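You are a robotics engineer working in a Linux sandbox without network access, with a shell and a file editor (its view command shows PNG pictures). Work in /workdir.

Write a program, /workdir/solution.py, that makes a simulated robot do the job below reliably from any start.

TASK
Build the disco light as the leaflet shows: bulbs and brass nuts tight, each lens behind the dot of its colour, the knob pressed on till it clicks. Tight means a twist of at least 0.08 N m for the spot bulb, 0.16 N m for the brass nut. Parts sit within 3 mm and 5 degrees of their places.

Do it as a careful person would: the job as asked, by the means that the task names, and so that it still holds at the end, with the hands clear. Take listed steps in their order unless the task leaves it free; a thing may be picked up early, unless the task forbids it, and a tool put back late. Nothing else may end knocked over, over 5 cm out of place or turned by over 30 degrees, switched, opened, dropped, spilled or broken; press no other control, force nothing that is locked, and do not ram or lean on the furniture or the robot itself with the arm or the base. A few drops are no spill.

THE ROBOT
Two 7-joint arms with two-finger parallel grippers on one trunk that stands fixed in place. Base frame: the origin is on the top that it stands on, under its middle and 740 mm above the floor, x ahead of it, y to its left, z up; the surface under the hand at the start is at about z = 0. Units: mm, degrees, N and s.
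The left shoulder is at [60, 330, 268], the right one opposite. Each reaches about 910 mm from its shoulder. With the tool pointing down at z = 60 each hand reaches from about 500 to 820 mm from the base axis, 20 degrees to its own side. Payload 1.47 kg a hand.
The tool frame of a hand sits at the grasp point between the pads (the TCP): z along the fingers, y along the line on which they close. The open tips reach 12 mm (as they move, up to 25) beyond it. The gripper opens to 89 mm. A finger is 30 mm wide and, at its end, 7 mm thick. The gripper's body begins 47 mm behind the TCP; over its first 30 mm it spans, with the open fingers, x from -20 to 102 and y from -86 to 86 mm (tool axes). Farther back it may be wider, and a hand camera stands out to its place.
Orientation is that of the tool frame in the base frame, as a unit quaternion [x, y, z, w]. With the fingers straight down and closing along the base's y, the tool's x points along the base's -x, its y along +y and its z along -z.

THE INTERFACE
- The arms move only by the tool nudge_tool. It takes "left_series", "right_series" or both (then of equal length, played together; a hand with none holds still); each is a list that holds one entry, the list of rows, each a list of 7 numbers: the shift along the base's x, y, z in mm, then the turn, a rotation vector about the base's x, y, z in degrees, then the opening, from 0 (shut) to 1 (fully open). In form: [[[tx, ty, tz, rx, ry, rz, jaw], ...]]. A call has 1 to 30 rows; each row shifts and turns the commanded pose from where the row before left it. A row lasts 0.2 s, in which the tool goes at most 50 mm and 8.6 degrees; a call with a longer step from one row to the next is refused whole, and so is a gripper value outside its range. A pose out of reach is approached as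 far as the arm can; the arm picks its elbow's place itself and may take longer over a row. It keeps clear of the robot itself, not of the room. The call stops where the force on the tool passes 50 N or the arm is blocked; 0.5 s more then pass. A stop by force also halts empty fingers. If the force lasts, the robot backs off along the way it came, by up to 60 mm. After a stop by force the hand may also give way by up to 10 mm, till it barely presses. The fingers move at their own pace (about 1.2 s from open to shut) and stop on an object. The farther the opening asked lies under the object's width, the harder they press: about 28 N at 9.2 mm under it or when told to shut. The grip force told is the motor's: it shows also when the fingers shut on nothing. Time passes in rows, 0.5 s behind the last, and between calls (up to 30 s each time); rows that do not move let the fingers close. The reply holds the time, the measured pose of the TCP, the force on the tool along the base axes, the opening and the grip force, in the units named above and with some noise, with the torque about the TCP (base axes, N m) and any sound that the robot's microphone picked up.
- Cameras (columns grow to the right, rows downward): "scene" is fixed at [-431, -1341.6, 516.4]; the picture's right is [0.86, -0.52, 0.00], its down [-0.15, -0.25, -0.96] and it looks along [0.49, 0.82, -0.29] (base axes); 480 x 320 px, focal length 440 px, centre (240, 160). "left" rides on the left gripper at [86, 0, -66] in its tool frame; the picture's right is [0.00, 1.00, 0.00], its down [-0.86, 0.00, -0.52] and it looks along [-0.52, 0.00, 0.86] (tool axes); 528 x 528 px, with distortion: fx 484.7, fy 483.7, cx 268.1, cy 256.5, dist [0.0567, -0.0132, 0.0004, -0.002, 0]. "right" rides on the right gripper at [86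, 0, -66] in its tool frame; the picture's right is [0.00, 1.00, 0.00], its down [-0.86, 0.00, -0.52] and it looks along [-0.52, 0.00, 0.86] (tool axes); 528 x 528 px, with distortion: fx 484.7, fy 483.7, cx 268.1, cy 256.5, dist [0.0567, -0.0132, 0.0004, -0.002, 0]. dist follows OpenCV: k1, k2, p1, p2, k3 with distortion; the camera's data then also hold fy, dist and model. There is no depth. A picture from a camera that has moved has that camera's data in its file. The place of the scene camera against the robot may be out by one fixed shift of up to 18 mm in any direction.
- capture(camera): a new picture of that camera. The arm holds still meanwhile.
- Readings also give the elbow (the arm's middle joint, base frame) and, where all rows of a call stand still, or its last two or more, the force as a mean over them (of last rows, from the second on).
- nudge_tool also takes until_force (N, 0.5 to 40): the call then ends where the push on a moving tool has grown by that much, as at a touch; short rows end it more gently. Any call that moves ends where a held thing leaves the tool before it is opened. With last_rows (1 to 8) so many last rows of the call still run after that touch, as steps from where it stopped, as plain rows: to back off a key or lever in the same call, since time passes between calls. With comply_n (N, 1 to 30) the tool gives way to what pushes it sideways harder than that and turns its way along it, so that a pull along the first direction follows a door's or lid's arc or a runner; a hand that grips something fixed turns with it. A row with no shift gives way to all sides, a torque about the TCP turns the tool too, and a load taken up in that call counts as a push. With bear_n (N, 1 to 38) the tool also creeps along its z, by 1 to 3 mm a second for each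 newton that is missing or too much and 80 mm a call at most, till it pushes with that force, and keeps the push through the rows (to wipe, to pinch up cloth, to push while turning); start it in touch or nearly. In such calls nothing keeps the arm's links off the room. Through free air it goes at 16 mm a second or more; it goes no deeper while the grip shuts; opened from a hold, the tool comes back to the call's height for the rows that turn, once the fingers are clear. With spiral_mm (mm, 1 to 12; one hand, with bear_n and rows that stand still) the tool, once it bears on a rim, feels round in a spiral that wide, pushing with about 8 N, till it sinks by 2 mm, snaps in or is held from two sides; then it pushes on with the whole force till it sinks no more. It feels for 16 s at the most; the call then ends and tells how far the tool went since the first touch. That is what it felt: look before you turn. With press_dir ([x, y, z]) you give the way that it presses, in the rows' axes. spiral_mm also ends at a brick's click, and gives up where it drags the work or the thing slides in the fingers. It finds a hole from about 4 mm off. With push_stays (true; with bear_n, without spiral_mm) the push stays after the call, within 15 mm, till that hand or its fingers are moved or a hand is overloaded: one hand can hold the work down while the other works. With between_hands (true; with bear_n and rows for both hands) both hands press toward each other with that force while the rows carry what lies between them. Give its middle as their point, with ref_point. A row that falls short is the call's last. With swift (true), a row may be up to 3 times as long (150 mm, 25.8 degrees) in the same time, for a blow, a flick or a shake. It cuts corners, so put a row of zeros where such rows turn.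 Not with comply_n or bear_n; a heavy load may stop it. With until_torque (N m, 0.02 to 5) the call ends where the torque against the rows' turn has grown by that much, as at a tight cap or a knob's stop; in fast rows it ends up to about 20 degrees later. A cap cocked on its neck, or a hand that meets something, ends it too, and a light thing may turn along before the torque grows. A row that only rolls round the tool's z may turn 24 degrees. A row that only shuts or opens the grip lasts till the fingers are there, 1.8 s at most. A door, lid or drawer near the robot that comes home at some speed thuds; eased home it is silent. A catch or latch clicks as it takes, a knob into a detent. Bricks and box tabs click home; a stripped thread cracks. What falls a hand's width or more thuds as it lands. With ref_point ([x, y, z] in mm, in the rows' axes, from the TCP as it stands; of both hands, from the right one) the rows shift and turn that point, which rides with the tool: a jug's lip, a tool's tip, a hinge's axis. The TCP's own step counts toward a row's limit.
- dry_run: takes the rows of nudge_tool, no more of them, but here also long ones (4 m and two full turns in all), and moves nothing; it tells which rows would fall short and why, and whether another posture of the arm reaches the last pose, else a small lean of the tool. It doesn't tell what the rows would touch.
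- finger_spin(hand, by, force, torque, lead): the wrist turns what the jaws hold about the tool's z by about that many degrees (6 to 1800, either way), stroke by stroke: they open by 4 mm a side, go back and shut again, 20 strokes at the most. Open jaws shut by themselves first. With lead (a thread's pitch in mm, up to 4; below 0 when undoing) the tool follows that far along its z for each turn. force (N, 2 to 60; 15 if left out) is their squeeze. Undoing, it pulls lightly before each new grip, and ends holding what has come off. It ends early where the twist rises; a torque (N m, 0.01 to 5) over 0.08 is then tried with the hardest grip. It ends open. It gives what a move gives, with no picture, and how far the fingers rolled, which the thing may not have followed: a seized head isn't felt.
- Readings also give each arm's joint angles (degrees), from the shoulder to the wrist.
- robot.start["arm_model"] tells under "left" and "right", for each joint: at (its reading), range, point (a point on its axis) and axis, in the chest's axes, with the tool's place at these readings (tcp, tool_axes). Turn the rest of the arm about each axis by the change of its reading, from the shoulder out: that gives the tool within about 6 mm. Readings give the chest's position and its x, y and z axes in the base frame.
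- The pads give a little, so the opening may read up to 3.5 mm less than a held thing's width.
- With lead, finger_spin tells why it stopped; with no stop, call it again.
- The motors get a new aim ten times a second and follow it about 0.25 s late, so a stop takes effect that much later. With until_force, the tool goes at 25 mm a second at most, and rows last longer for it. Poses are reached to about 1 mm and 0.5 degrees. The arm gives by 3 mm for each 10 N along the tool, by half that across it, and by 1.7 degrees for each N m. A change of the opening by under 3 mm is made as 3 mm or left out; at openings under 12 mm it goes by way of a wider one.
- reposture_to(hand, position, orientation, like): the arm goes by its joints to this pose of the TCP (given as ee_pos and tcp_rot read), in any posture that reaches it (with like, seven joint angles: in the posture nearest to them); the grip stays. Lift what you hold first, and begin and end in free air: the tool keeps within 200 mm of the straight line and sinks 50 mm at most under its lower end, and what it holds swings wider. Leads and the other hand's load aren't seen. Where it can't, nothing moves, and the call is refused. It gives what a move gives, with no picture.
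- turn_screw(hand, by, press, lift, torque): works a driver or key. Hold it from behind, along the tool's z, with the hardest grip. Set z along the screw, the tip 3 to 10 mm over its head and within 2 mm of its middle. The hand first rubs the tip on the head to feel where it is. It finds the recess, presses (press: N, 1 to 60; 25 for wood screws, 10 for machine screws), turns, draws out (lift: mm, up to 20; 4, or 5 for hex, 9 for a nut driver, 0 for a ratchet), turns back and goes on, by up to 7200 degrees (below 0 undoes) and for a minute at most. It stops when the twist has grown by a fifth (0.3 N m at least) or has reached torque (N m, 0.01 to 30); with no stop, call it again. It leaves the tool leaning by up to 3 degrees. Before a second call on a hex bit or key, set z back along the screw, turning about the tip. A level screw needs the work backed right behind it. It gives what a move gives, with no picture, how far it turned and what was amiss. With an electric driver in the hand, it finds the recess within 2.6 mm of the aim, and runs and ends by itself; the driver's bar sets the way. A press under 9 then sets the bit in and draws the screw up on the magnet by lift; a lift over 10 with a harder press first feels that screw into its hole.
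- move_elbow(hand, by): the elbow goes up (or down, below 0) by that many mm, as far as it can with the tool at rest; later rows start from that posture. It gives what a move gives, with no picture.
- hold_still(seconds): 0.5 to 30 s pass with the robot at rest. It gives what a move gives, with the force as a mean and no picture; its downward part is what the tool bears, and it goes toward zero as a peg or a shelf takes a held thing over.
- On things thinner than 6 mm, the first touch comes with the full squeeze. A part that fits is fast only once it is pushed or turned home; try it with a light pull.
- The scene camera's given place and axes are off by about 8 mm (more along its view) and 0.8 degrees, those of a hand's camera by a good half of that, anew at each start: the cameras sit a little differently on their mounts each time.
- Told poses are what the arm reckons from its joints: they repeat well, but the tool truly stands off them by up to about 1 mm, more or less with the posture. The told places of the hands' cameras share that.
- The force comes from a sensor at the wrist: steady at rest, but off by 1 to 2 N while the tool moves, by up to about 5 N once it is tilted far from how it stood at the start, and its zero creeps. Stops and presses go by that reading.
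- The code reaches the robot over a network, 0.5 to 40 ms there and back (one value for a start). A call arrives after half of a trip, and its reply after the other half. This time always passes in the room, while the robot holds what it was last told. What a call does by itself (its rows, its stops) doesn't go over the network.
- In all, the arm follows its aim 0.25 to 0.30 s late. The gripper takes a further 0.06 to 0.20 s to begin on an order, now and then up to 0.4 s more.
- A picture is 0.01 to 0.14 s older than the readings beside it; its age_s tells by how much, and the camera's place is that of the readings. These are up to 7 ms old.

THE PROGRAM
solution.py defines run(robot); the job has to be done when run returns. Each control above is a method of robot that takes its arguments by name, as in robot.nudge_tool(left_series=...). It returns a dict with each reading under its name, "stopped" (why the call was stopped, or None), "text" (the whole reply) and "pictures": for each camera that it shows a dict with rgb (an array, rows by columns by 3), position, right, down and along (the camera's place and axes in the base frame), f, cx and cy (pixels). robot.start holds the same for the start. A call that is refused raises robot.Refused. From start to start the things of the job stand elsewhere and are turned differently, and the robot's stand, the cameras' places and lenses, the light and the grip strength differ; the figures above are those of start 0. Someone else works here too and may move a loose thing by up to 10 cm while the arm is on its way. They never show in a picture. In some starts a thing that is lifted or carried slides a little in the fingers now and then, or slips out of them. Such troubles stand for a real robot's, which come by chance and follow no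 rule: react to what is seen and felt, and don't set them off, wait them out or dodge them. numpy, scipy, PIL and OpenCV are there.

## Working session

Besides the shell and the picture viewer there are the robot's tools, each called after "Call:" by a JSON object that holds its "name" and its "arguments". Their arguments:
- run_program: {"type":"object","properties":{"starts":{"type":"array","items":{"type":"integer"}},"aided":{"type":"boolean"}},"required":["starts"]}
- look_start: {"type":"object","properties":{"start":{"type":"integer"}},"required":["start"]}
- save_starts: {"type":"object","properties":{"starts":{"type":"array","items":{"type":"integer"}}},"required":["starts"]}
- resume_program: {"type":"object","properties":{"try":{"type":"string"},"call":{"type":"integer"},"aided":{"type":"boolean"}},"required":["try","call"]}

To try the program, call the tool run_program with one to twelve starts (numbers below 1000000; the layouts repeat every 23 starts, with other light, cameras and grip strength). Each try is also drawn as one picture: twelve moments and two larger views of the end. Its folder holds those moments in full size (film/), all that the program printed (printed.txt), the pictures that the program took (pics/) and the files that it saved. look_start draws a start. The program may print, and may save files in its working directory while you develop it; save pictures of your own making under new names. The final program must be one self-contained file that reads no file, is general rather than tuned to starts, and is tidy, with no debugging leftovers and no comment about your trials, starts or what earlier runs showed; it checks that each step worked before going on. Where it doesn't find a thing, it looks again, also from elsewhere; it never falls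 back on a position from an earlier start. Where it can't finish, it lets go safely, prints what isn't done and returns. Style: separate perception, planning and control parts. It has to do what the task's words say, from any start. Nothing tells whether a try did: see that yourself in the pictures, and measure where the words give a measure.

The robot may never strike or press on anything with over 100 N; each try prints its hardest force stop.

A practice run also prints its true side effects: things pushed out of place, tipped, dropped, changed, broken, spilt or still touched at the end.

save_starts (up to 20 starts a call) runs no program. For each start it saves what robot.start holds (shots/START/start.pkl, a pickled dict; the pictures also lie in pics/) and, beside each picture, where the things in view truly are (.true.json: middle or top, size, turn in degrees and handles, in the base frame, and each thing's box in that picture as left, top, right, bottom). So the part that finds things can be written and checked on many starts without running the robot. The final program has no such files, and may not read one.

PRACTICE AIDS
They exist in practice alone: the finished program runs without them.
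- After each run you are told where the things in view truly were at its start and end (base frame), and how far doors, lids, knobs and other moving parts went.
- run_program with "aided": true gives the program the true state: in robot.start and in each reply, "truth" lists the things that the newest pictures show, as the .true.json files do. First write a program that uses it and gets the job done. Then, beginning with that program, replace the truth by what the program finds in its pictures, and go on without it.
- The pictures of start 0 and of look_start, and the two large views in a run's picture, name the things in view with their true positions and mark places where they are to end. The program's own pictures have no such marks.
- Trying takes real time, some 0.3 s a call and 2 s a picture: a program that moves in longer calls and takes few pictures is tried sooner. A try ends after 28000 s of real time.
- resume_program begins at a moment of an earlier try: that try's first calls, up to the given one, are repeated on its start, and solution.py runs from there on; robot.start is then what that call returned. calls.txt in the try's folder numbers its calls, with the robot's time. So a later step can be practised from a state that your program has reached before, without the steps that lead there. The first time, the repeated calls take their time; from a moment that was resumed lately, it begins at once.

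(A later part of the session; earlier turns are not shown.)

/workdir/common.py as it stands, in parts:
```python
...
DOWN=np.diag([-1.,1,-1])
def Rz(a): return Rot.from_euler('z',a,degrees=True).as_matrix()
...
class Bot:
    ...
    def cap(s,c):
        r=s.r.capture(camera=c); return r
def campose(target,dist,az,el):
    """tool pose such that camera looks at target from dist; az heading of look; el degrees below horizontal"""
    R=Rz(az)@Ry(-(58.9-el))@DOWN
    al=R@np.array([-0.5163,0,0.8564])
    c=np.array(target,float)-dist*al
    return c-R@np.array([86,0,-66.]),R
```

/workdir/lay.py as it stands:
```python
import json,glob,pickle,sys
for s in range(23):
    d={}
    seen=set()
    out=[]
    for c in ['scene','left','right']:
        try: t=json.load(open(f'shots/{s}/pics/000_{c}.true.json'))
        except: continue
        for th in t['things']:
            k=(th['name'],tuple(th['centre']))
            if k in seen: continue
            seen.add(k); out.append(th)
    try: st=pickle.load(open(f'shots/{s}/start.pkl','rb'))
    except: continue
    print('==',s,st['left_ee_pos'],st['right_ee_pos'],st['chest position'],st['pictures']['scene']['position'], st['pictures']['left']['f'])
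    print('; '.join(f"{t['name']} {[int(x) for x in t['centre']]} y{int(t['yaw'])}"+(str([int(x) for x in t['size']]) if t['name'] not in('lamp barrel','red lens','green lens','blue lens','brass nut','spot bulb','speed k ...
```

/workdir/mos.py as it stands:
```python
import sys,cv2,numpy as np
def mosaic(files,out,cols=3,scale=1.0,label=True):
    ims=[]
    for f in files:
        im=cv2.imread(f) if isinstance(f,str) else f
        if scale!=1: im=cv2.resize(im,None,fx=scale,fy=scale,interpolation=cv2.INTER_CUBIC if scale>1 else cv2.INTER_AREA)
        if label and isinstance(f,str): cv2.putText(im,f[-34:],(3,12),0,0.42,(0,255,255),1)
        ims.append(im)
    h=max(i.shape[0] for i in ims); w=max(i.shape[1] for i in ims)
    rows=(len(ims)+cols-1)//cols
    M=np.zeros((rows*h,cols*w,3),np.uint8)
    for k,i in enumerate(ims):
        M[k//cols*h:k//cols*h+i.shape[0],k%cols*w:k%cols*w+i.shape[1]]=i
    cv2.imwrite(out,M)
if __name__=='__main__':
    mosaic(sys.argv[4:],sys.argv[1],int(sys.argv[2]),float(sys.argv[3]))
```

```bash
cd /workdir; head -22 runs/005_start0/printed.txt | cut -c1-1200; python3 - <<'E'
import cv2,glob
from mos import mosaic
f=sorted(glob.glob('runs/005_start0/pics/*t.png'))[2:]
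print(f)
ims=[cv2.rotate(cv2.imread(x),cv2.ROTATE_180) for x in f]
ims=[(255*(i/255.)**0.6).astype('uint8') for i in ims]
mosaic(ims,'v/a.png',4,0.95)
E
```

```text
0.00017714500427246094
{'stopped': None, 'text': 'every row is in reach', 'every row is in reach': '', 'pictures': {}}
{'stopped': None, 'text': "right hand would fall short: row 2, 3 (row 2: the arm would meet the robot's body; short by 79.0 mm and 0.0 degrees; no clear posture reaches the last pose from here)", 'right hand would fall short': "row 2, 3 (row 2: the arm would meet the robot's body; short by 79.0 mm and 0.0 degrees; no clear posture reaches the last pose from here)", 'pictures': {}}
{'stopped': None, 'text': "right hand would fall short: row 2, 3 (row 2: the arm would meet the robot's body; short by 24.0 mm and 5.0 degrees; no clear posture reaches the last pose from here; it does with the tool turned by [0.0, 14.0, 5.0] degrees about the base axes)", 'right hand would fall short': "row 2, 3 (row 2: the arm would meet the robot's body; short by 24.0 mm and 5.0 degrees; no clear posture reaches the last pose from here; it does with the tool turned by [0.0, 14.0, 5.0] degrees about the base axes)", 'pictures': {}}
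0.7049596309661865
left -> [250. 150. 400.] at [249.7, 149.8, 400.3] [43.0, -39.3, 0.3, 122.3, 0.2, 97.0, -136.7] [0.1, 0.0, 0.1] [0.01, 0.01, 0.0] 88.7 []
right -> [ 300. -450.  330.] at [299.3, -451.0, 330.6] [-85.2, -55.7, 33.6, 133.2, 27.6, 96.7, 163.8] [-0.1, 0.0, 0.1] [-0.01, -0.01, 0.0] 88.7 []
right -> [ 330. -200.  330.] at [329.8, -199.2, 329.5] [-57.8, -67.0, 43.2, 127.0, 41.0, 107.3, 157.0] [0.0, 0.1, 0.0] [-0.03, -0.01, 0.0] 88.7 []
left -> [310.   94.5 465.6] at [310.2, 93.3, 465.8] [132.7, -100.7, -30.5, 131.6, -55.8, 85.5, -175.2] [0.2, -0.7, 0.2] [0.1, 0.01, -0.01] 88.7 []
right -> [ 330. -200.  330.] at [330.3, -199.5, 330.5] [-58.6, -66.9, 43.1, 126.7, 41.5, 108.0, 156.5] [0.1, 0.1, -0.1] [-0.02, 0.02, 0.01] 35.2 []
right -> [ 330. -200.  330.] at [330.5, -199.6, 329.2] [-58.6, -66.9, 43.2, 126.9, 41.5, 107.9, 156.5] [0.1, 0.2, 0.1] [-0.04, 0.02, 0.0] 35.2 []
right -> [ 330. -200.  330.] at [330.4, -200.1, 331.0] [-35.3, -50.1, 38.1, 129.0, 28.3, 94.1, 83.5] [-0.1, 0.2, 0.0] [-0.04, -0.02, 0.0] 88.7 []
right -> [ 330. -200.  330.] at [330.2, -200.2, 329.9] [-35.3, -50.3, 38.2, 129.2, 28.4, 94.0, 83.6] [0.1, 0.3, 0.1] [-0.05, 0.02, 0.01] 88.7 []
right -> [ 330. -200.  330.] at [329.3, -199.4, 330.1] [-35.2, -50.4, 38.1, 129.3, 28.4, 94.0, 83.6] [-0.1, 0.2, -0.1] [-0.04, -0.02, 0.0] 61.5 []
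right -> [ 330. -200.  330.] at [330.4, -200.1, 330.1] [-35.3, -50.2, 38.1, 129.2, 28.4, 93.9, 83.6] [0.0, 0.3, -0.1] [-0.05, 0.0, 0.0] 61.5 []
right -> [ 330. -200.  330.] at [330.4, -200.1, 330.1] [-35.3, -50.2, 38.2, 129.2, 28.4, 93.9, 83.6] [-0.1, 0.2, -0.1] [-0.04, 0.0, 0.0] 44.9 []
right -> [ 330. -200.  330.] at [329.4, -199.5, 330.1] [-35.2, -50.4, 38.1, 129.3, 28.4, 94.0, 83.6] [-0.1, 0.2, -0.2] [-0.04, -0.02, 0.0] 44.9 []
right -> [ 330. -200.  330.] at [330.3, -200.3, 329.8] [-35.3, -50.3, 38.1, 129.2, 28.4, 93.9, 83.6] [-0.2, 0.4, -0.1] [-0.06, -0.03, -0.01] 26.9 []
right -> [ 330. -200.  330.] at [330.3, -200.3, 329.8] [-35.3, -50.3, 38.1, 129.3, 28.4, 93.9, 83.6] [-0.3, 0.4, -0.1] [-0.06, -0.04, 0.0] 26.9 []
right -> [ 330. -200.  330.] at [330.3, -200.3, 329.7] [-35.3, -50.3, 38.1, 129.3, 28.4, 93.9, 83.6] [-0.2, 0.2, -0.2] [-0.03, -0.02, 0.0] 0.0 []
right -> [ 330. -200.  330.] at [328.9, -199.5, 330.6] [-35.2, -50.4, 38.0, 129.2, 28.4, 94.2, 83.7] [-0.1, 0.3, 0.0] [-0.05, -0.02, 0.0] 0.0 []
right -> [ 330. -200.  330.] at [330.3, -199.2, 329.0] [-58.6, -67.7, 43.3, 126.9, 41.5, 107.8, 156.6] [-0.1, 0.1, -0.1] [-0.02, -0.01, 0.0] 88.7 []
['runs/005_start0/pics/010_left.png', 'runs/005_start0/pics/013_left.png', 'runs/005_start0/pics/017_left.png', 'runs/005_start0/pics/020_left.png', 'runs/005_start0/pics/023_left.png', 'runs/005_start0/pics/027_left.png', 'runs/005_start0/pics/030_left.png', 'runs/005_start0/pics/034_left.png', 'runs/005_start0/pics/039_left.png', 'runs/005_start0/pics/041_left.png', 'runs/005_start0/pics/048_right.png', 'runs/005_start0/pics/050_right.png']
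```

View /workdir/v/a.png

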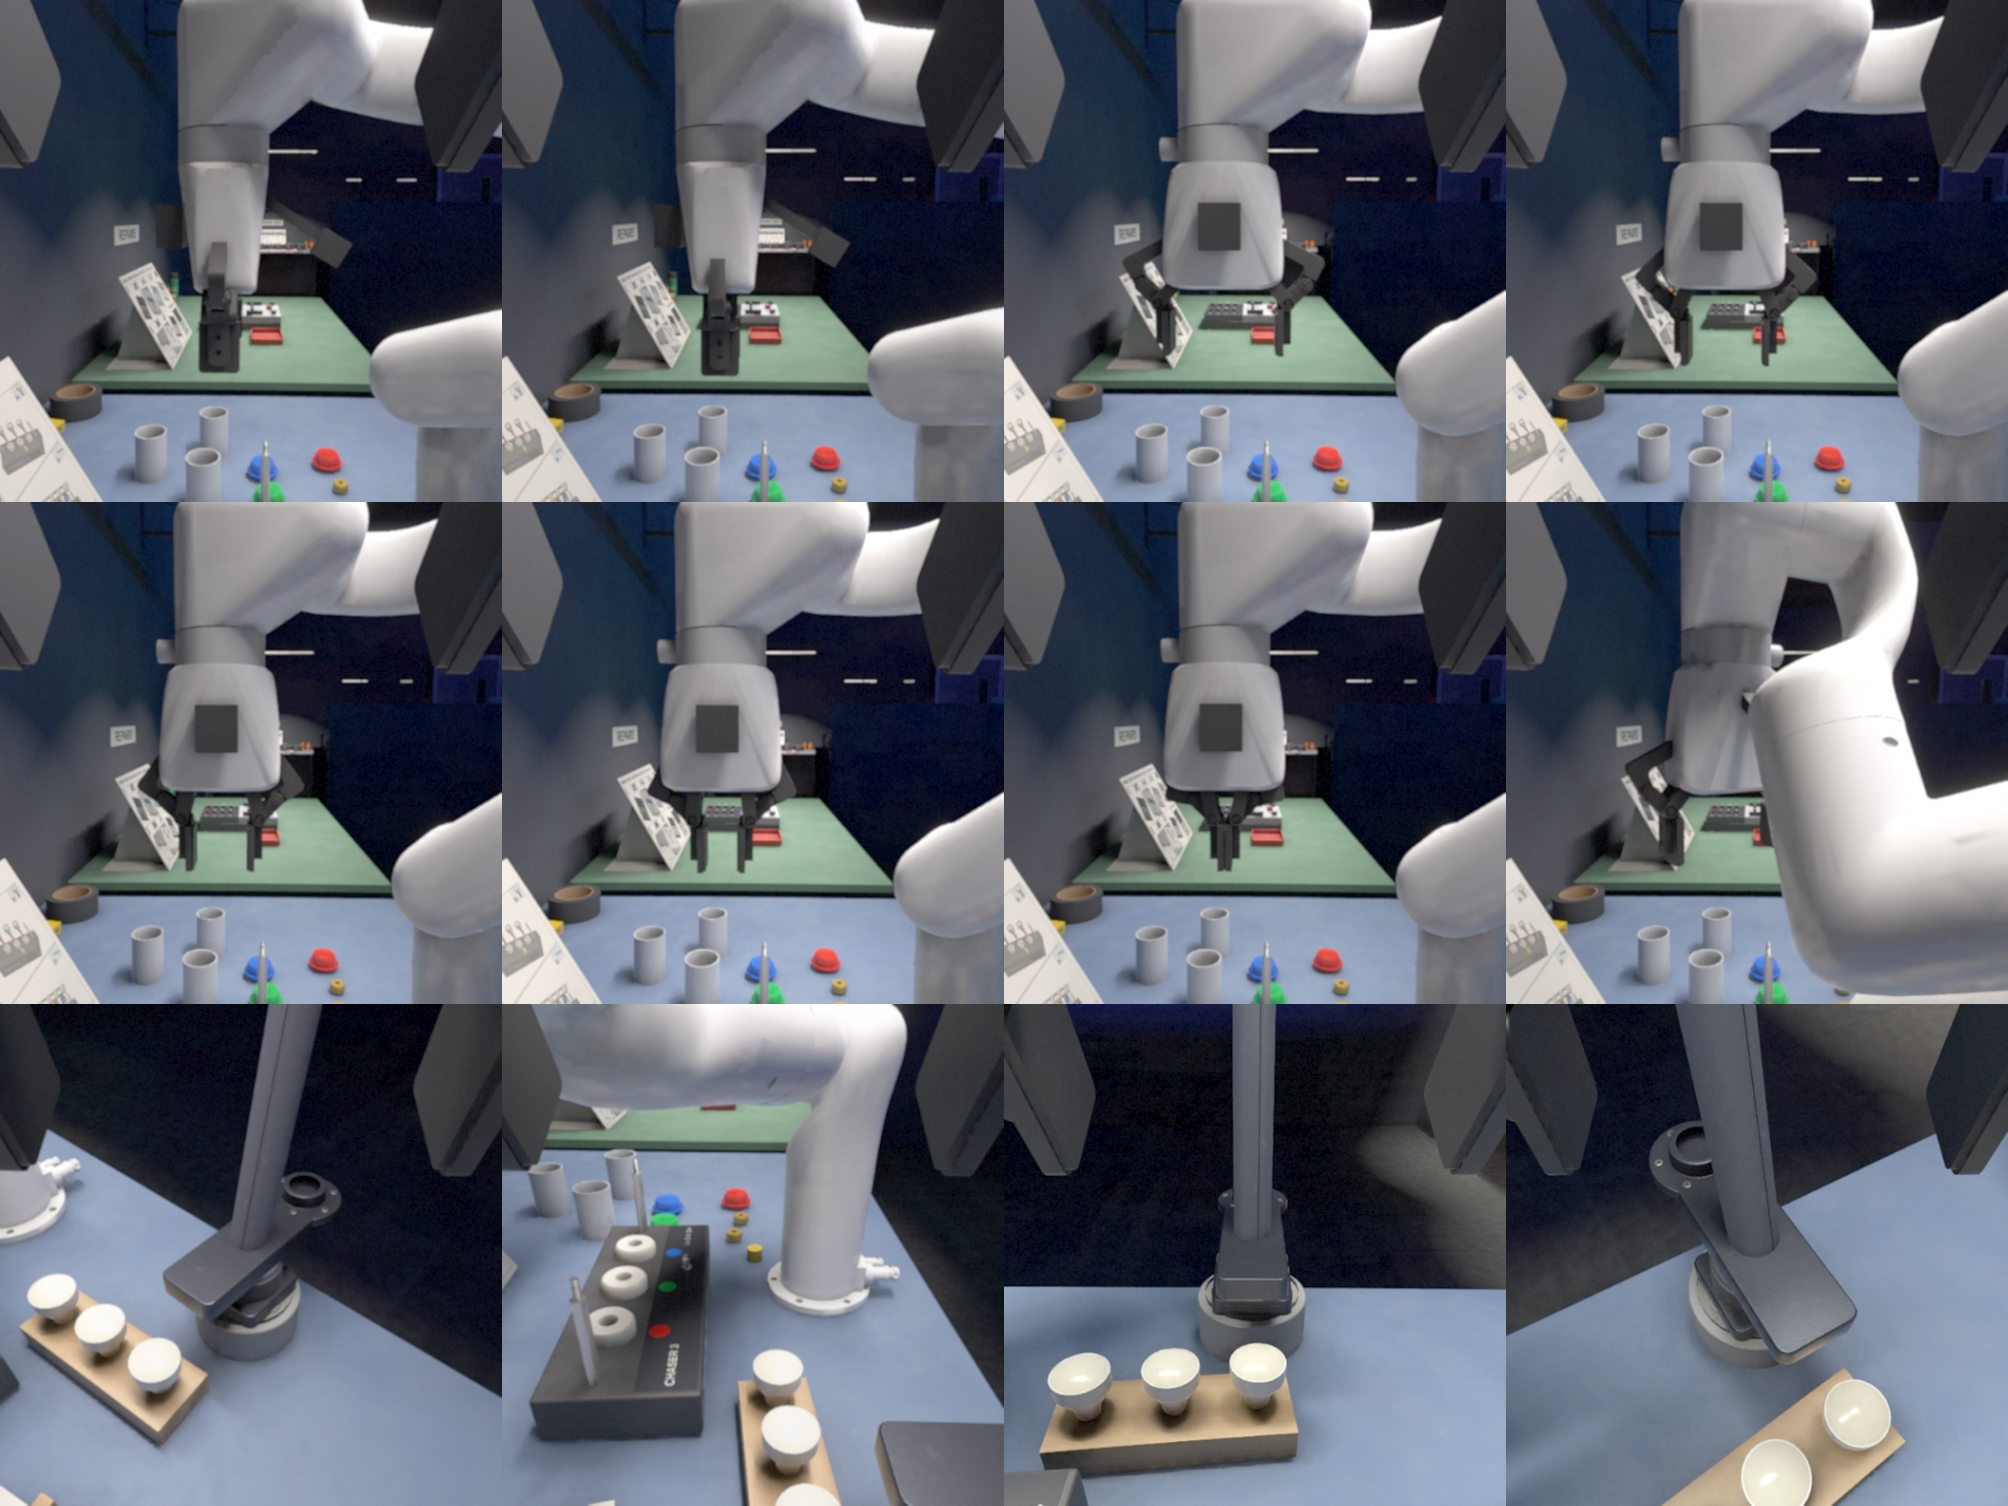

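```bash
cd /workdir; cat > dv.py <<'E'
import numpy as np, cv2, json, glob
def load(path):
    d=json.load(open(path.replace('.png','.json'))); 
    d={k:(np.array(v) if isinstance(v,list) else v) for k,v in d.items()}
    d['rgb']=cv2.imread(path)[:,:,::-1].copy(); return d
def proj(d,P):
    P=np.asarray(P,float); Q=(P-d['position'])@np.array([d['right'],d['down'],d['along']]).T
    x=Q[...,0]/Q[...,2]; y=Q[...,1]/Q[...,2]
    k1,k2,p1,p2,k3=d.get('dist',np.zeros(5)); r2=x*x+y*y; g=1+k1*r2+k2*r2**2+k3*r2**3
    return np.stack([d['f']*(x*g+2*p1*x*y+p2*(r2+2*x*x))+d['cx'], d.get('fy',d['f'])*(y*g+p1*(r2+2*y*y)+2*p2*x*y)+d['cy']],-1)
def rect(d,o,u,v,ur,vr,s=3,grid=20,gamma=0.6):
    us=np.arange(ur[0],ur[1],1/s); vs=np.arange(vr[0],vr[1],1/s)
    P=np.array(o)+us[None,:,None]*np.array(u)+vs[:,None,None]*np.array(v)
    m=proj(d,P).astype(np.float32)
    im=cv2.remap(np.ascontiguousarray(d['rgb'][:,:,::-1]),m[...,0],m[...,1],cv2.INTER_CUBIC)
    im=(255*(im/255.)**gamma).astype('uint8')
    if grid:
        ov=im.copy()
        for a in range(int(np.ceil(ur[0]/grid))*grid,int(ur[1]),grid):
            x=int(round((a-ur[0])*s)); cv2.line(ov,(x,0),(x,im.shape[0]),(0,255,255),1); cv2.putText(im,str(a),(x+1,10),0,0.33,(0,0,255),1);cv2.putText(ov,str(a),(x+1,10),0,0.33,(0,0,255),1)
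        for a in range(int(np.ceil(vr[0]/grid))*grid,int(vr[1]),grid):
            y=int(round((a-vr[0])*s)); cv2.line(ov,(0,y),(im.shape[1],y),(0,255,255),1); cv2.putText(im,str(a),(0,y-1),0,0.33,(0,0,255),1);cv2.putText(ov,str(a),(0,y-1),0,0.33,(0,0,255),1)
        im=cv2.addWeighted(im,0.7,ov,0.3,0)
    return im
E
python3 - <<'E'
from dv import *
from mos import mosaic
ims=[]
for n in ['010','017','023','030']:
    d=load(f'runs/005_start0/pics/{n}_left.png')
    ims.append(rect(d,[330,-200,330],[-1,0,0],[0,0,-1],(-100,120),(-260,40),s=2.2))
mosaic(ims,'v/a.png',4,1)
ims=[]
for n in ['039_left','050_right']:
  for z in (90,):
    d=load(f'runs/005_start0/pics/{n}.png')
    ims.append(rect(d,[0,0,z],[1,0,0],[0,-1,0],(-140,140),(-100,100),s=2.2))
d=load(f'runs/005_start0/pics/048_right.png');ims.append(rect(d,[0,0,0],[0,1,0],[0,0,-1],(-100,100),(-260,40),s=1.6))
d=load(f'runs/005_start0/pics/039_left.png');ims.append(rect(d,[0,0,0],[1,0,0],[0,0,-1],(-140,140),(-300,40),s=1.6))
d=load(f'runs/005_start0/pics/041_left.png');ims.append(rect(d,[60,-330,0],[-1,0,0],[0,0,-1],(-140,140),(-320,20),s=1.6))
mosaic(ims,'v/b.png',3,1)
E
```

```text
(no output)
```

View /workdir/v/a.png

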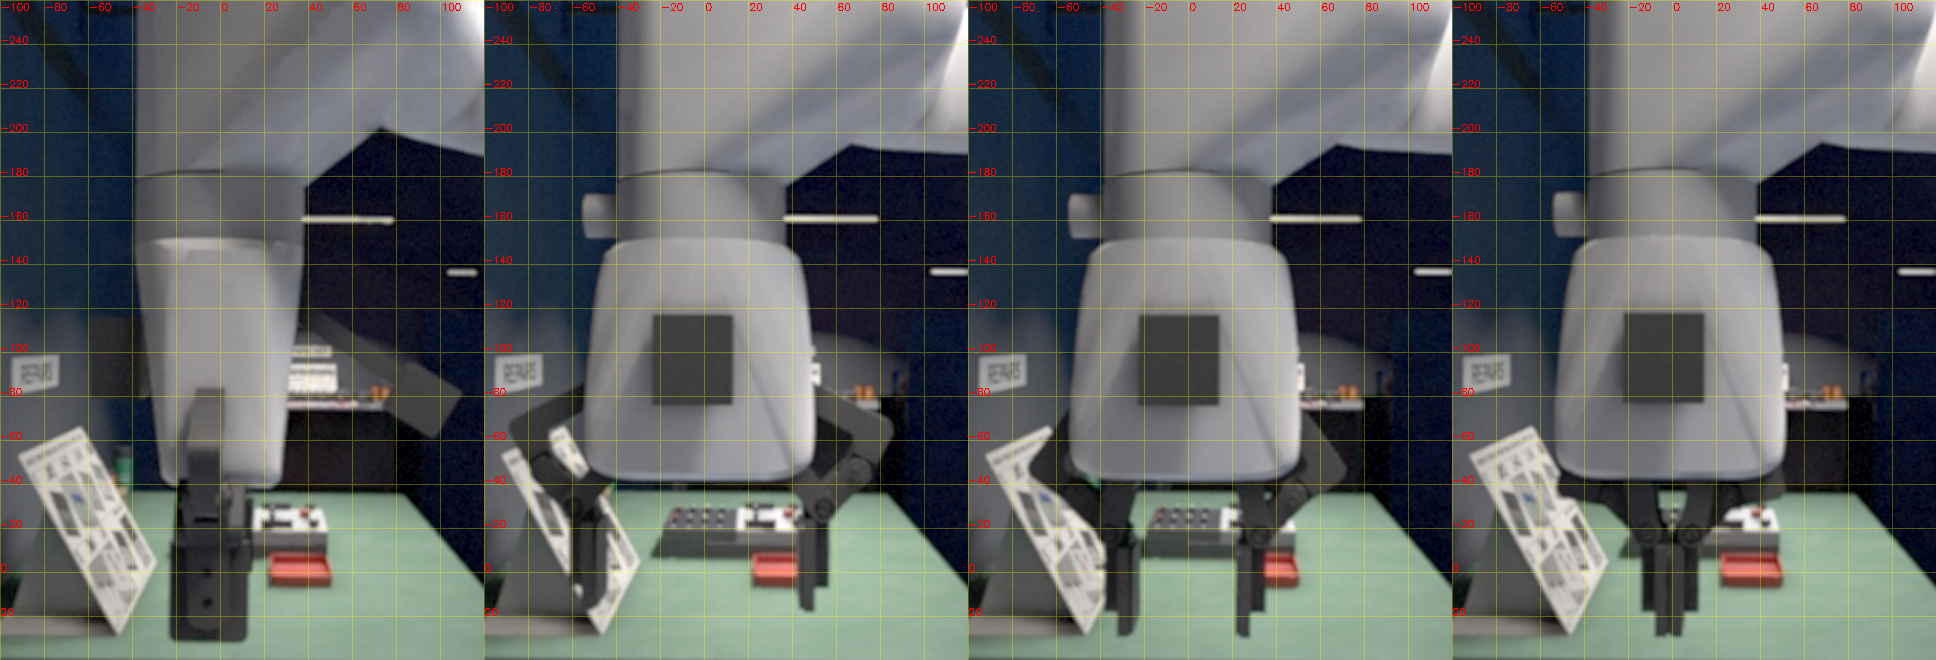

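View /workdir/v/b.png

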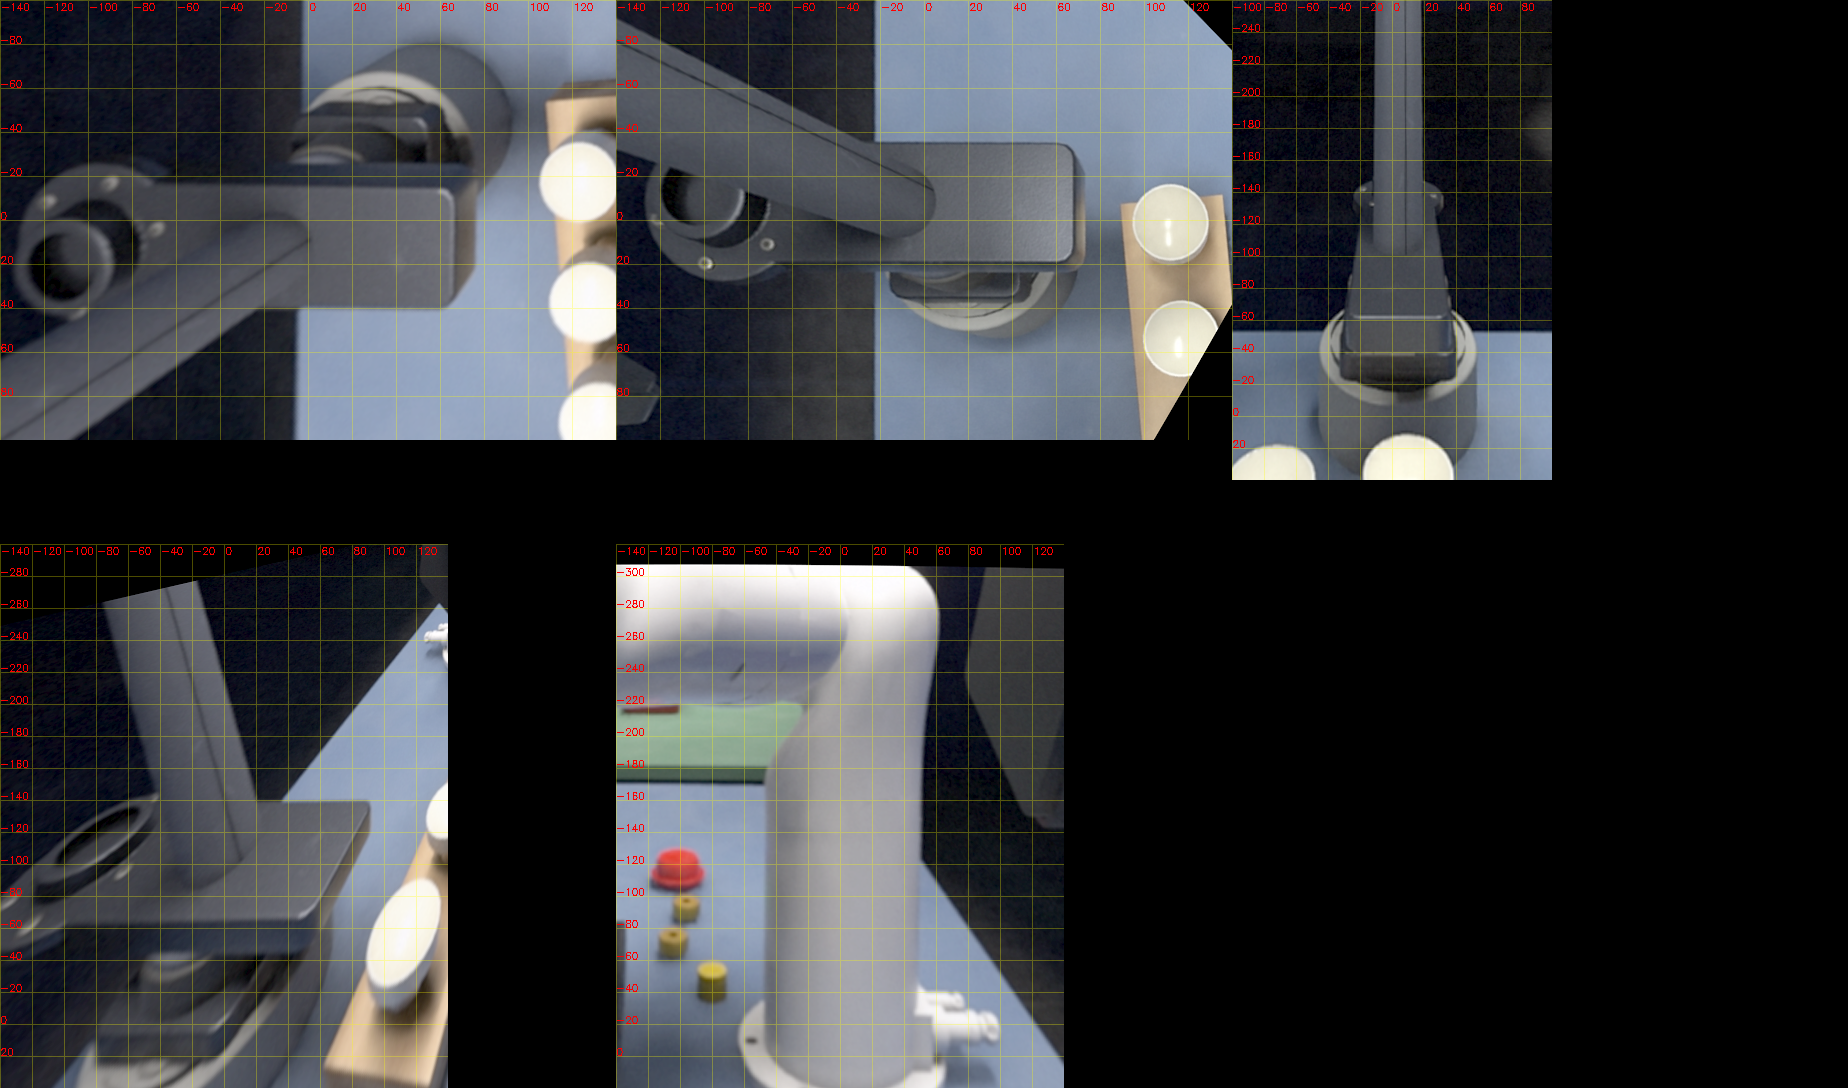

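```bash
cd /workdir
cat >> common.py <<'E'
class Kin:
    def __init__(s,m,chest):
        s.at=np.array(m['at']); s.lim=np.array(m['range']); s.pt=np.array(m['point'])+chest
        s.ax=np.array(m['axis']); s.ax/=np.linalg.norm(s.ax,axis=1)[:,None]
        s.tcp=np.array(m['tcp'])+chest; s.R0=Rot.from_matrix(np.array(m['tool_axes']).T).as_matrix()
    def fk(s,q):
        Rs=Rot.from_rotvec(s.ax*np.radians(np.array(q)-s.at)[:,None]).as_matrix()
        R=np.eye(3); t=np.zeros(3); P=np.zeros((7,3)); A=np.zeros((7,3))
        for i in range(7):
            P[i]=R@s.pt[i]+t; A[i]=R@s.ax[i]
            t=t+R@(s.pt[i]-Rs[i]@s.pt[i]); R=R@Rs[i]
        return R@s.tcp+t,R@s.R0,P,A
    def ik(s,p,R,q):
        q=np.array(q,float)
        for it in range(60):
            p0,R0,P,A=s.fk(q)
            e=np.r_[(p-p0)/300,Rot.from_matrix(R@R0.T).as_rotvec()]
            J=np.r_[np.cross(A,p0-P).T/300,A.T]
            Ji=J.T@np.linalg.inv(J@J.T+1e-4*np.eye(6))
            g=np.zeros(7); g[2]=-np.radians(q[2])*0.5; g[4]=-np.radians(q[4])*0.1
            dq=np.degrees(Ji@e+g-Ji@(J@g)); m=np.abs(dq).max()
            q+=dq*min(1,25/max(m,1e-9)); q[6]=(q[6]+180)%360-180
            if m<0.05: break
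        ok=np.abs(e).max()<3e-3 and (q>s.lim[:,0]).all() and (q<s.lim[:,1]).all()
        return q,ok
def setup(b):
    st=b.r.start; b.k={h:Kin(st['arm_model'][h],np.array(st['chest position'])) for h in('left','right')}
def seed(h,p):
    sg=1 if h=='right' else -1
    a=np.degrees(np.arctan2(p[1]+330*sg,p[0]-60)); return [sg*a,-10,0,125,0,70,0]
def rep(b,h,p,R,quiet=False):
    q,ok=b.k[h].ik(np.array(p,float),R,seed(h,p))
    t=b.last['t']
    try:
        b.last=b.r.reposture_to(hand=h,position=list(map(float,p)),orientation=list(map(float,Rot.from_matrix(R).as_quat())),like=list(map(float,q)))
    except b.r.Refused as e:
        print('REFUSED',np.round(p),np.round(q),ok,e); return False
    if not quiet: print('rep',np.round(p,1),np.round(q),ok,'->',b.last[h+'_ee_pos'],b.last[h+'_joint angles'],round(b.last['t']-t,1),b.last['stopped'])
    return True
def view(b,h,t,d,az,el,log=None):
    p,R=campose(t,d,az,el)
    if rep(b,h,p,R):
        r=b.cap(h)
        if log is not None: log.append(dict(pic=r['pictures'][h],p=b.last[h+'_ee_pos'],q=b.last[h+'_tcp_rot'],j=b.last[h+'_joint angles'],keys=list(r.keys())))
E
cat common.py > solution.py; cat >> solution.py <<'E'
def run(robot):
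    b=Bot(robot); setup(b); log=[]
    rep(b,'left',[350,330,350],Rz(180)@DOWN)
    rep(b,'right',[300,-450,350],Rz(150)@DOWN)
    print(b.last['text'])
    c=[322,-253,50]
    for az,el,d in [(180,60,420),(180,85,400),(100,60,400),(270,60,400),(130,75,400),(240,75,400),(200,70,330)]:
        view(b,'right',c,d,az,el,log)
    print(log[0]['keys'])
    s=[290,-292,55]
    for az,el,d in [(180,85,220),(180,60,230),(100,50,260),(270,60,260)]:
        view(b,'right',s,d,az,el,log)
    rep(b,'right',[300,-450,300],Rz(150)@DOWN)
    s=[214,-487,10]
    for az,el,d in [(180,60,190),(135,80,170),(60,60,190),(60,35,230)]:
        view(b,'right',s,d,az,el,log)
    rep(b,'right',[300,-550,300],Rz(150)@DOWN)
    view(b,'right',[287,-665,10],190,90,60,log)
    view(b,'right',[287,-665,10],220,20,25,log)
    view(b,'right',[409,-624,50],220,120,70,log)
    rep(b,'right',[300,-550,300],Rz(150)@DOWN)
    for d in [0.3,0.3,0.3,0.3,0,-0.3,-0.3,-0.3,-0.3,0,1,1,-1,-1,5,0,-5,0,40,0,-40,0]:
        r=robot.nudge_tool(right_series=[[[d,0,0,0,0,0,1]]]); print(d,r['right_ee_pos'],r['right_tcp_rot'])
    pickle.dump(log,open('log.pkl','wb'))
E
```

```text
(no output)
```

Call:
{"name": "run_program", "arguments": {"starts": [1], "aided": true}}

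```text
start 1: the program ran to its end; ended at 62 s after 61 calls; force stops 0; side effects: none; picture: runs/006_start1/film.png
truly, at the start (base frame, mm): disco light case middle [322.0, -253.0, 73.0], turned -82.0 degrees; lamp barrel middle [358.0, -474.0, 38.0], turned -1.0 degrees; red lens middle [287.0, -665.0, 14.0], turned 18.0 degrees; lamp barrel middle [357.0, -548.0, 38.0], turned 0.0 degrees; green lens middle [275.0, -465.0, 14.0], turned 0.0 degrees; lamp barrel middle [409.0, -624.0, 38.0], turned -16.0 degrees; blue lens middle [216.0, -560.0, 14.0], turned 6.0 degrees; front plate middle [406.0, 106.0, 16.0], turned -117.0 degrees; spot bulb middle [118.0, 84.0, 38.0], turned 12.0 degrees; spot bulb middle [130.0, 25.0, 38.0], turned 12.0 degrees; spot bulb middle [143.0, -34.0, 38.0], turned 12.0 degrees; brass nut middle [94.0, -418.0, 8.0], turned 10.0 degrees; brass nut middle [144.0, -559.0, 8.0], turned 0.0 degrees; speed knob middle [214.0, -487.0, 10.0], turned 4.0 degrees; leaflet middle [543.0, -295.0, 133.0], turned -87.0 degrees; filter packet middle [670.0, 280.0, 15.0], turned -85.0 degrees
truly, at the end (base frame, mm): disco light case middle [322.0, -253.0, 73.0], turned -82.0 degrees; lamp barrel middle [358.0, -474.0, 38.0], turned -1.0 degrees; red lens middle [287.0, -665.0, 14.0], turned 18.0 degrees; lamp barrel middle [357.0, -548.0, 38.0], turned 0.0 degrees; green lens middle [275.0, -465.0, 14.0], turned 0.0 degrees; lamp barrel middle [409.0, -624.0, 38.0], turned -16.0 degrees; blue lens middle [216.0, -560.0, 14.0], turned 6.0 degrees; front plate middle [406.0, 106.0, 16.0], turned -117.0 degrees; spot bulb middle [118.0, 84.0, 38.0], turned 12.0 degrees; spot bulb middle [130.0, 25.0, 38.0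], turned 12.0 degrees; spot bulb middle [143.0, -34.0, 38.0], turned 12.0 degrees; brass nut middle [94.0, -418.0, 8.0], turned 10.0 degrees; brass nut middle [144.0, -559.0, 8.0], turned 0.0 degrees; speed knob middle [214.0, -487.0, 10.0], turned 4.0 degrees; leaflet middle [543.0, -295.0, 133.0], turned -87.0 degrees
6.9] [-44. -43.  -0. 174.   1.  48. -45.] True -> [224.0, -487.0, 107.3] [-43.6, -43.3, -0.9, 174.0, 0.1, 48.5, -44.3] 1.7 None
REFUSED [ 195. -468.   85.] [ -46. -118.   -0.  201.    0.   76.   -1.] False it found no way there; nothing moved
rep [ 208.9 -495.9  106.9] [-48. -44.   0. 174.  -1.  50.  73.] True -> [209.0, -496.1, 106.8] [-48.3, -43.9, 1.3, 174.1, -0.1, 49.5, 72.6] 3.0 None
rep [ 172.5 -558.9  116.5] [-76. -18.  -1. 155.  18.  63.  32.] True -> [172.6, -559.5, 116.6] [-73.7, -18.1, -3.1, 154.5, 17.1, 62.4, 33.0] 1.6 None
rep [ 300 -550  300] [-42. -30.  -0. 133.  -0.  77. -12.] True -> [300.0, -549.7, 300.3] [-41.1, -30.4, -1.0, 133.2, -0.7, 76.9, -12.0] 1.8 None
rep [ 287.  -675.2  106.9] [-57.  -0.   0. 140.  -1.  40.  34.] True -> [286.8, -675.2, 106.8] [-52.7, -0.3, -3.7, 139.5, -1.2, 40.0, 34.7] 1.6 None
rep [ 201.3 -696.2   96.2] [-85.   5.   1. 137.  41.  55.  46.] True -> [201.1, -696.9, 96.2] [-79.2, 5.1, -5.1, 137.4, 41.8, 55.0, 45.6] 1.6 None
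rep [ 410.8 -627.   175.4] [-39.  -5.   0. 135.  -6.  40.  25.] True -> [410.7, -626.8, 175.4] [-39.3, -4.6, 0.3, 134.4, -6.0, 40.2, 25.1] 1.7 None
rep [ 300 -550  300] [-42. -30.  -0. 133.  -0.  77. -12.] True -> [299.5, -549.8, 300.1] [-40.9, -30.4, -1.4, 133.2, -0.6, 76.9, -11.7] 1.5 None
0.3 [299.7, -549.5, 299.9] [0.965, -0.26, 0.0, -0.001]
0.3 [300.5, -550.3, 299.9] [0.965, -0.26, -0.001, -0.001]
0.3 [300.5, -550.3, 299.9] [0.965, -0.26, 0.0, -0.001]
0.3 [300.5, -550.3, 299.9] [0.965, -0.26, -0.001, -0.001]
0 [300.5, -550.3, 299.9] [0.965, -0.26, -0.001, -0.001]
-0.3 [300.5, -550.3, 299.9] [0.965, -0.26, -0.001, -0.001]
-0.3 [300.5, -550.3, 299.9] [0.965, -0.26, 0.0, -0.001]
-0.3 [300.5, -550.3, 299.9] [0.965, -0.26, 0.0, -0.001]
-0.3 [299.8, -549.8, 299.8] [0.965, -0.26, 0.0, -0.001]
0 [299.7, -549.7, 299.7] [0.965, -0.26, -0.001, -0.001]
1 [300.6, -550.4, 299.7] [0.965, -0.26, -0.001, -0.001]
1 [302.2, -550.2, 299.7] [0.965, -0.26, -0.001, -0.001]
-1 [300.7, -550.4, 299.7] [0.965, -0.26, 0.0, -0.001]
-1 [300.0, -549.8, 299.8] [0.965, -0.26, 0.0, -0.001]
5 [305.1, -550.2, 299.5] [0.965, -0.26, -0.001, -0.001]
0 [305.0, -550.2, 299.7] [0.965, -0.26, 0.0, -0.001]
-5 [300.2, -550.3, 299.5] [0.965, -0.26, 0.0, -0.001]
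0 [300.3, -550.2, 299.5] [0.965, -0.26, -0.001, -0.001]
40 [340.5, -550.4, 299.7] [0.965, -0.26, -0.001, 0.0]
0 [340.2, -550.3, 299.8] [0.965, -0.26, -0.001, -0.001]
-40 [300.0, -549.4, 300.1] [0.965, -0.26, 0.001, -0.001]
0 [300.3, -549.5, 300.2] [0.965, -0.26, 0.0, -0.001]
```

```bash
cd /workdir; grep -E "^(rep|REF|\[)" runs/006_start1/printed.txt | head -16| cut -c1-200; python3 - <<'E'
import cv2,glob
from mos import mosaic
f=sorted(glob.glob('runs/006_start1/pics/*t.png'))[2:]
print([x[-13:-10] for x in f])
mosaic(f[:12],'v/a.png',4,0.95)
mosaic(f[12:],'v/b.png',3,1.1)
E
```

```text
rep [350 330 350] [  0. -36.   0. 129.   0.  87.   0.] True -> [349.7, 329.9, 349.9] [-0.1, -36.5, 0.2, 129.1, 0.0, 87.3, 0.0] 3.5 None
rep [ 300 -450  350] [-27. -41.   0. 131.   0.  89.   3.] True -> [300.1, -449.8, 349.7] [-27.0, -40.8, 0.4, 131.6, 0.2, 89.1, 3.2] 2.4 None
rep [ 447.2 -253.   346.1] [ 11. -17.   0. 115.  -0.  81.  11.] True -> [447.4, -252.3, 346.1] [10.7, -17.0, 0.6, 115.2, 0.0, 80.8, 11.1] 1.5 None
rep [ 308.6 -253.   351.4] [ 21. -66.   3. 151.  -8.  71.  24.] True -> [308.6, -253.1, 351.2] [20.5, -65.8, 3.3, 150.9, -7.0, 70.7, 23.2] 1.9 None
rep [ 342.  -366.4  328.8] [ -7. -38.   0. 134.  -1.  84.  73.] True -> [342.2, -366.4, 329.0] [-6.5, -38.5, -0.1, 133.8, -0.9, 84.3, 73.8] 1.8 None
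rep [ 322.  -137.8  328.8] [ 36. -31.  -0. 129.   1.  81. -54.] True -> [321.8, -137.7, 328.5] [36.8, -30.5, -0.9, 128.7, 0.5, 81.2, -54.1] 3.2 None
rep [ 347.1 -283.   349.1] [ 18. -43.   2. 135. -14.  82.  71.] True -> [347.2, -282.7, 348.5] [16.4, -42.7, 3.5, 135.6, -12.9, 81.2, 70.5] 3.2 None
rep [ 341.5 -219.1  349.1] [ 16. -45.  -2. 138.  10.  76. -47.] True -> [341.8, -219.0, 349.0] [15.9, -44.6, -2.2, 137.8, 10.5, 75.7, -47.5] 3.1 None
rep [ 360.6 -238.9  278.8] [ 17. -42.  -0. 147.   0.  64.  -4.] True -> [360.3, -239.3, 278.8] [16.2, -42.6, 0.1, 147.5, 0.8, 63.9, -3.9] 1.6 None
['stopped', 'text', 'taken', 'truth', 'pictures']
REFUSED [ 261. -292.  177.] [  19. -106.    2.  187.   -7.   74.   19.] False it found no way there; nothing moved
rep [ 320.2 -292.   186.6] [  8. -42.   0. 159.  -0.  62.   8.] True -> [320.2, -292.5, 186.4] [8.0, -42.3, 0.1, 159.6, 0.2, 61.4, 8.0] 1.0 None
rep [ 302.5 -362.8  202.3] [-14. -43.  -1. 157.   8.  70.  62.] True -> [302.4, -362.5, 202.1] [-14.1, -43.3, -0.7, 156.9, 8.1, 70.1, 62.3] 1.9 None
rep [ 290.  -246.8  212.6] [ 19. -48.  -0. 158.   1.  70. -71.] True -> [290.0, -246.8, 212.1] [20.1, -47.5, -0.9, 157.7, 0.3, 69.5, -70.6] 3.3 None
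rep [ 300 -450  300] [-27. -42.   0. 141.   0.  82.   3.] True -> [299.9, -450.4, 300.2] [-25.8, -42.0, -0.7, 140.5, -0.3, 81.7, 3.9] 2.3 None
rep [ 224.2 -487.   106.9] [-44. -43.  -0. 174.   1.  48. -45.] True -> [224.0, -487.0, 107.3] [-43.6, -43.3, -0.9, 174.0, 0.1, 48.5, -44.3] 1.7 None
['005', '007', '010', '012', '015', '017', '019', '023', '025', '028', '031', '035', '037', '040', '043', '045']
```

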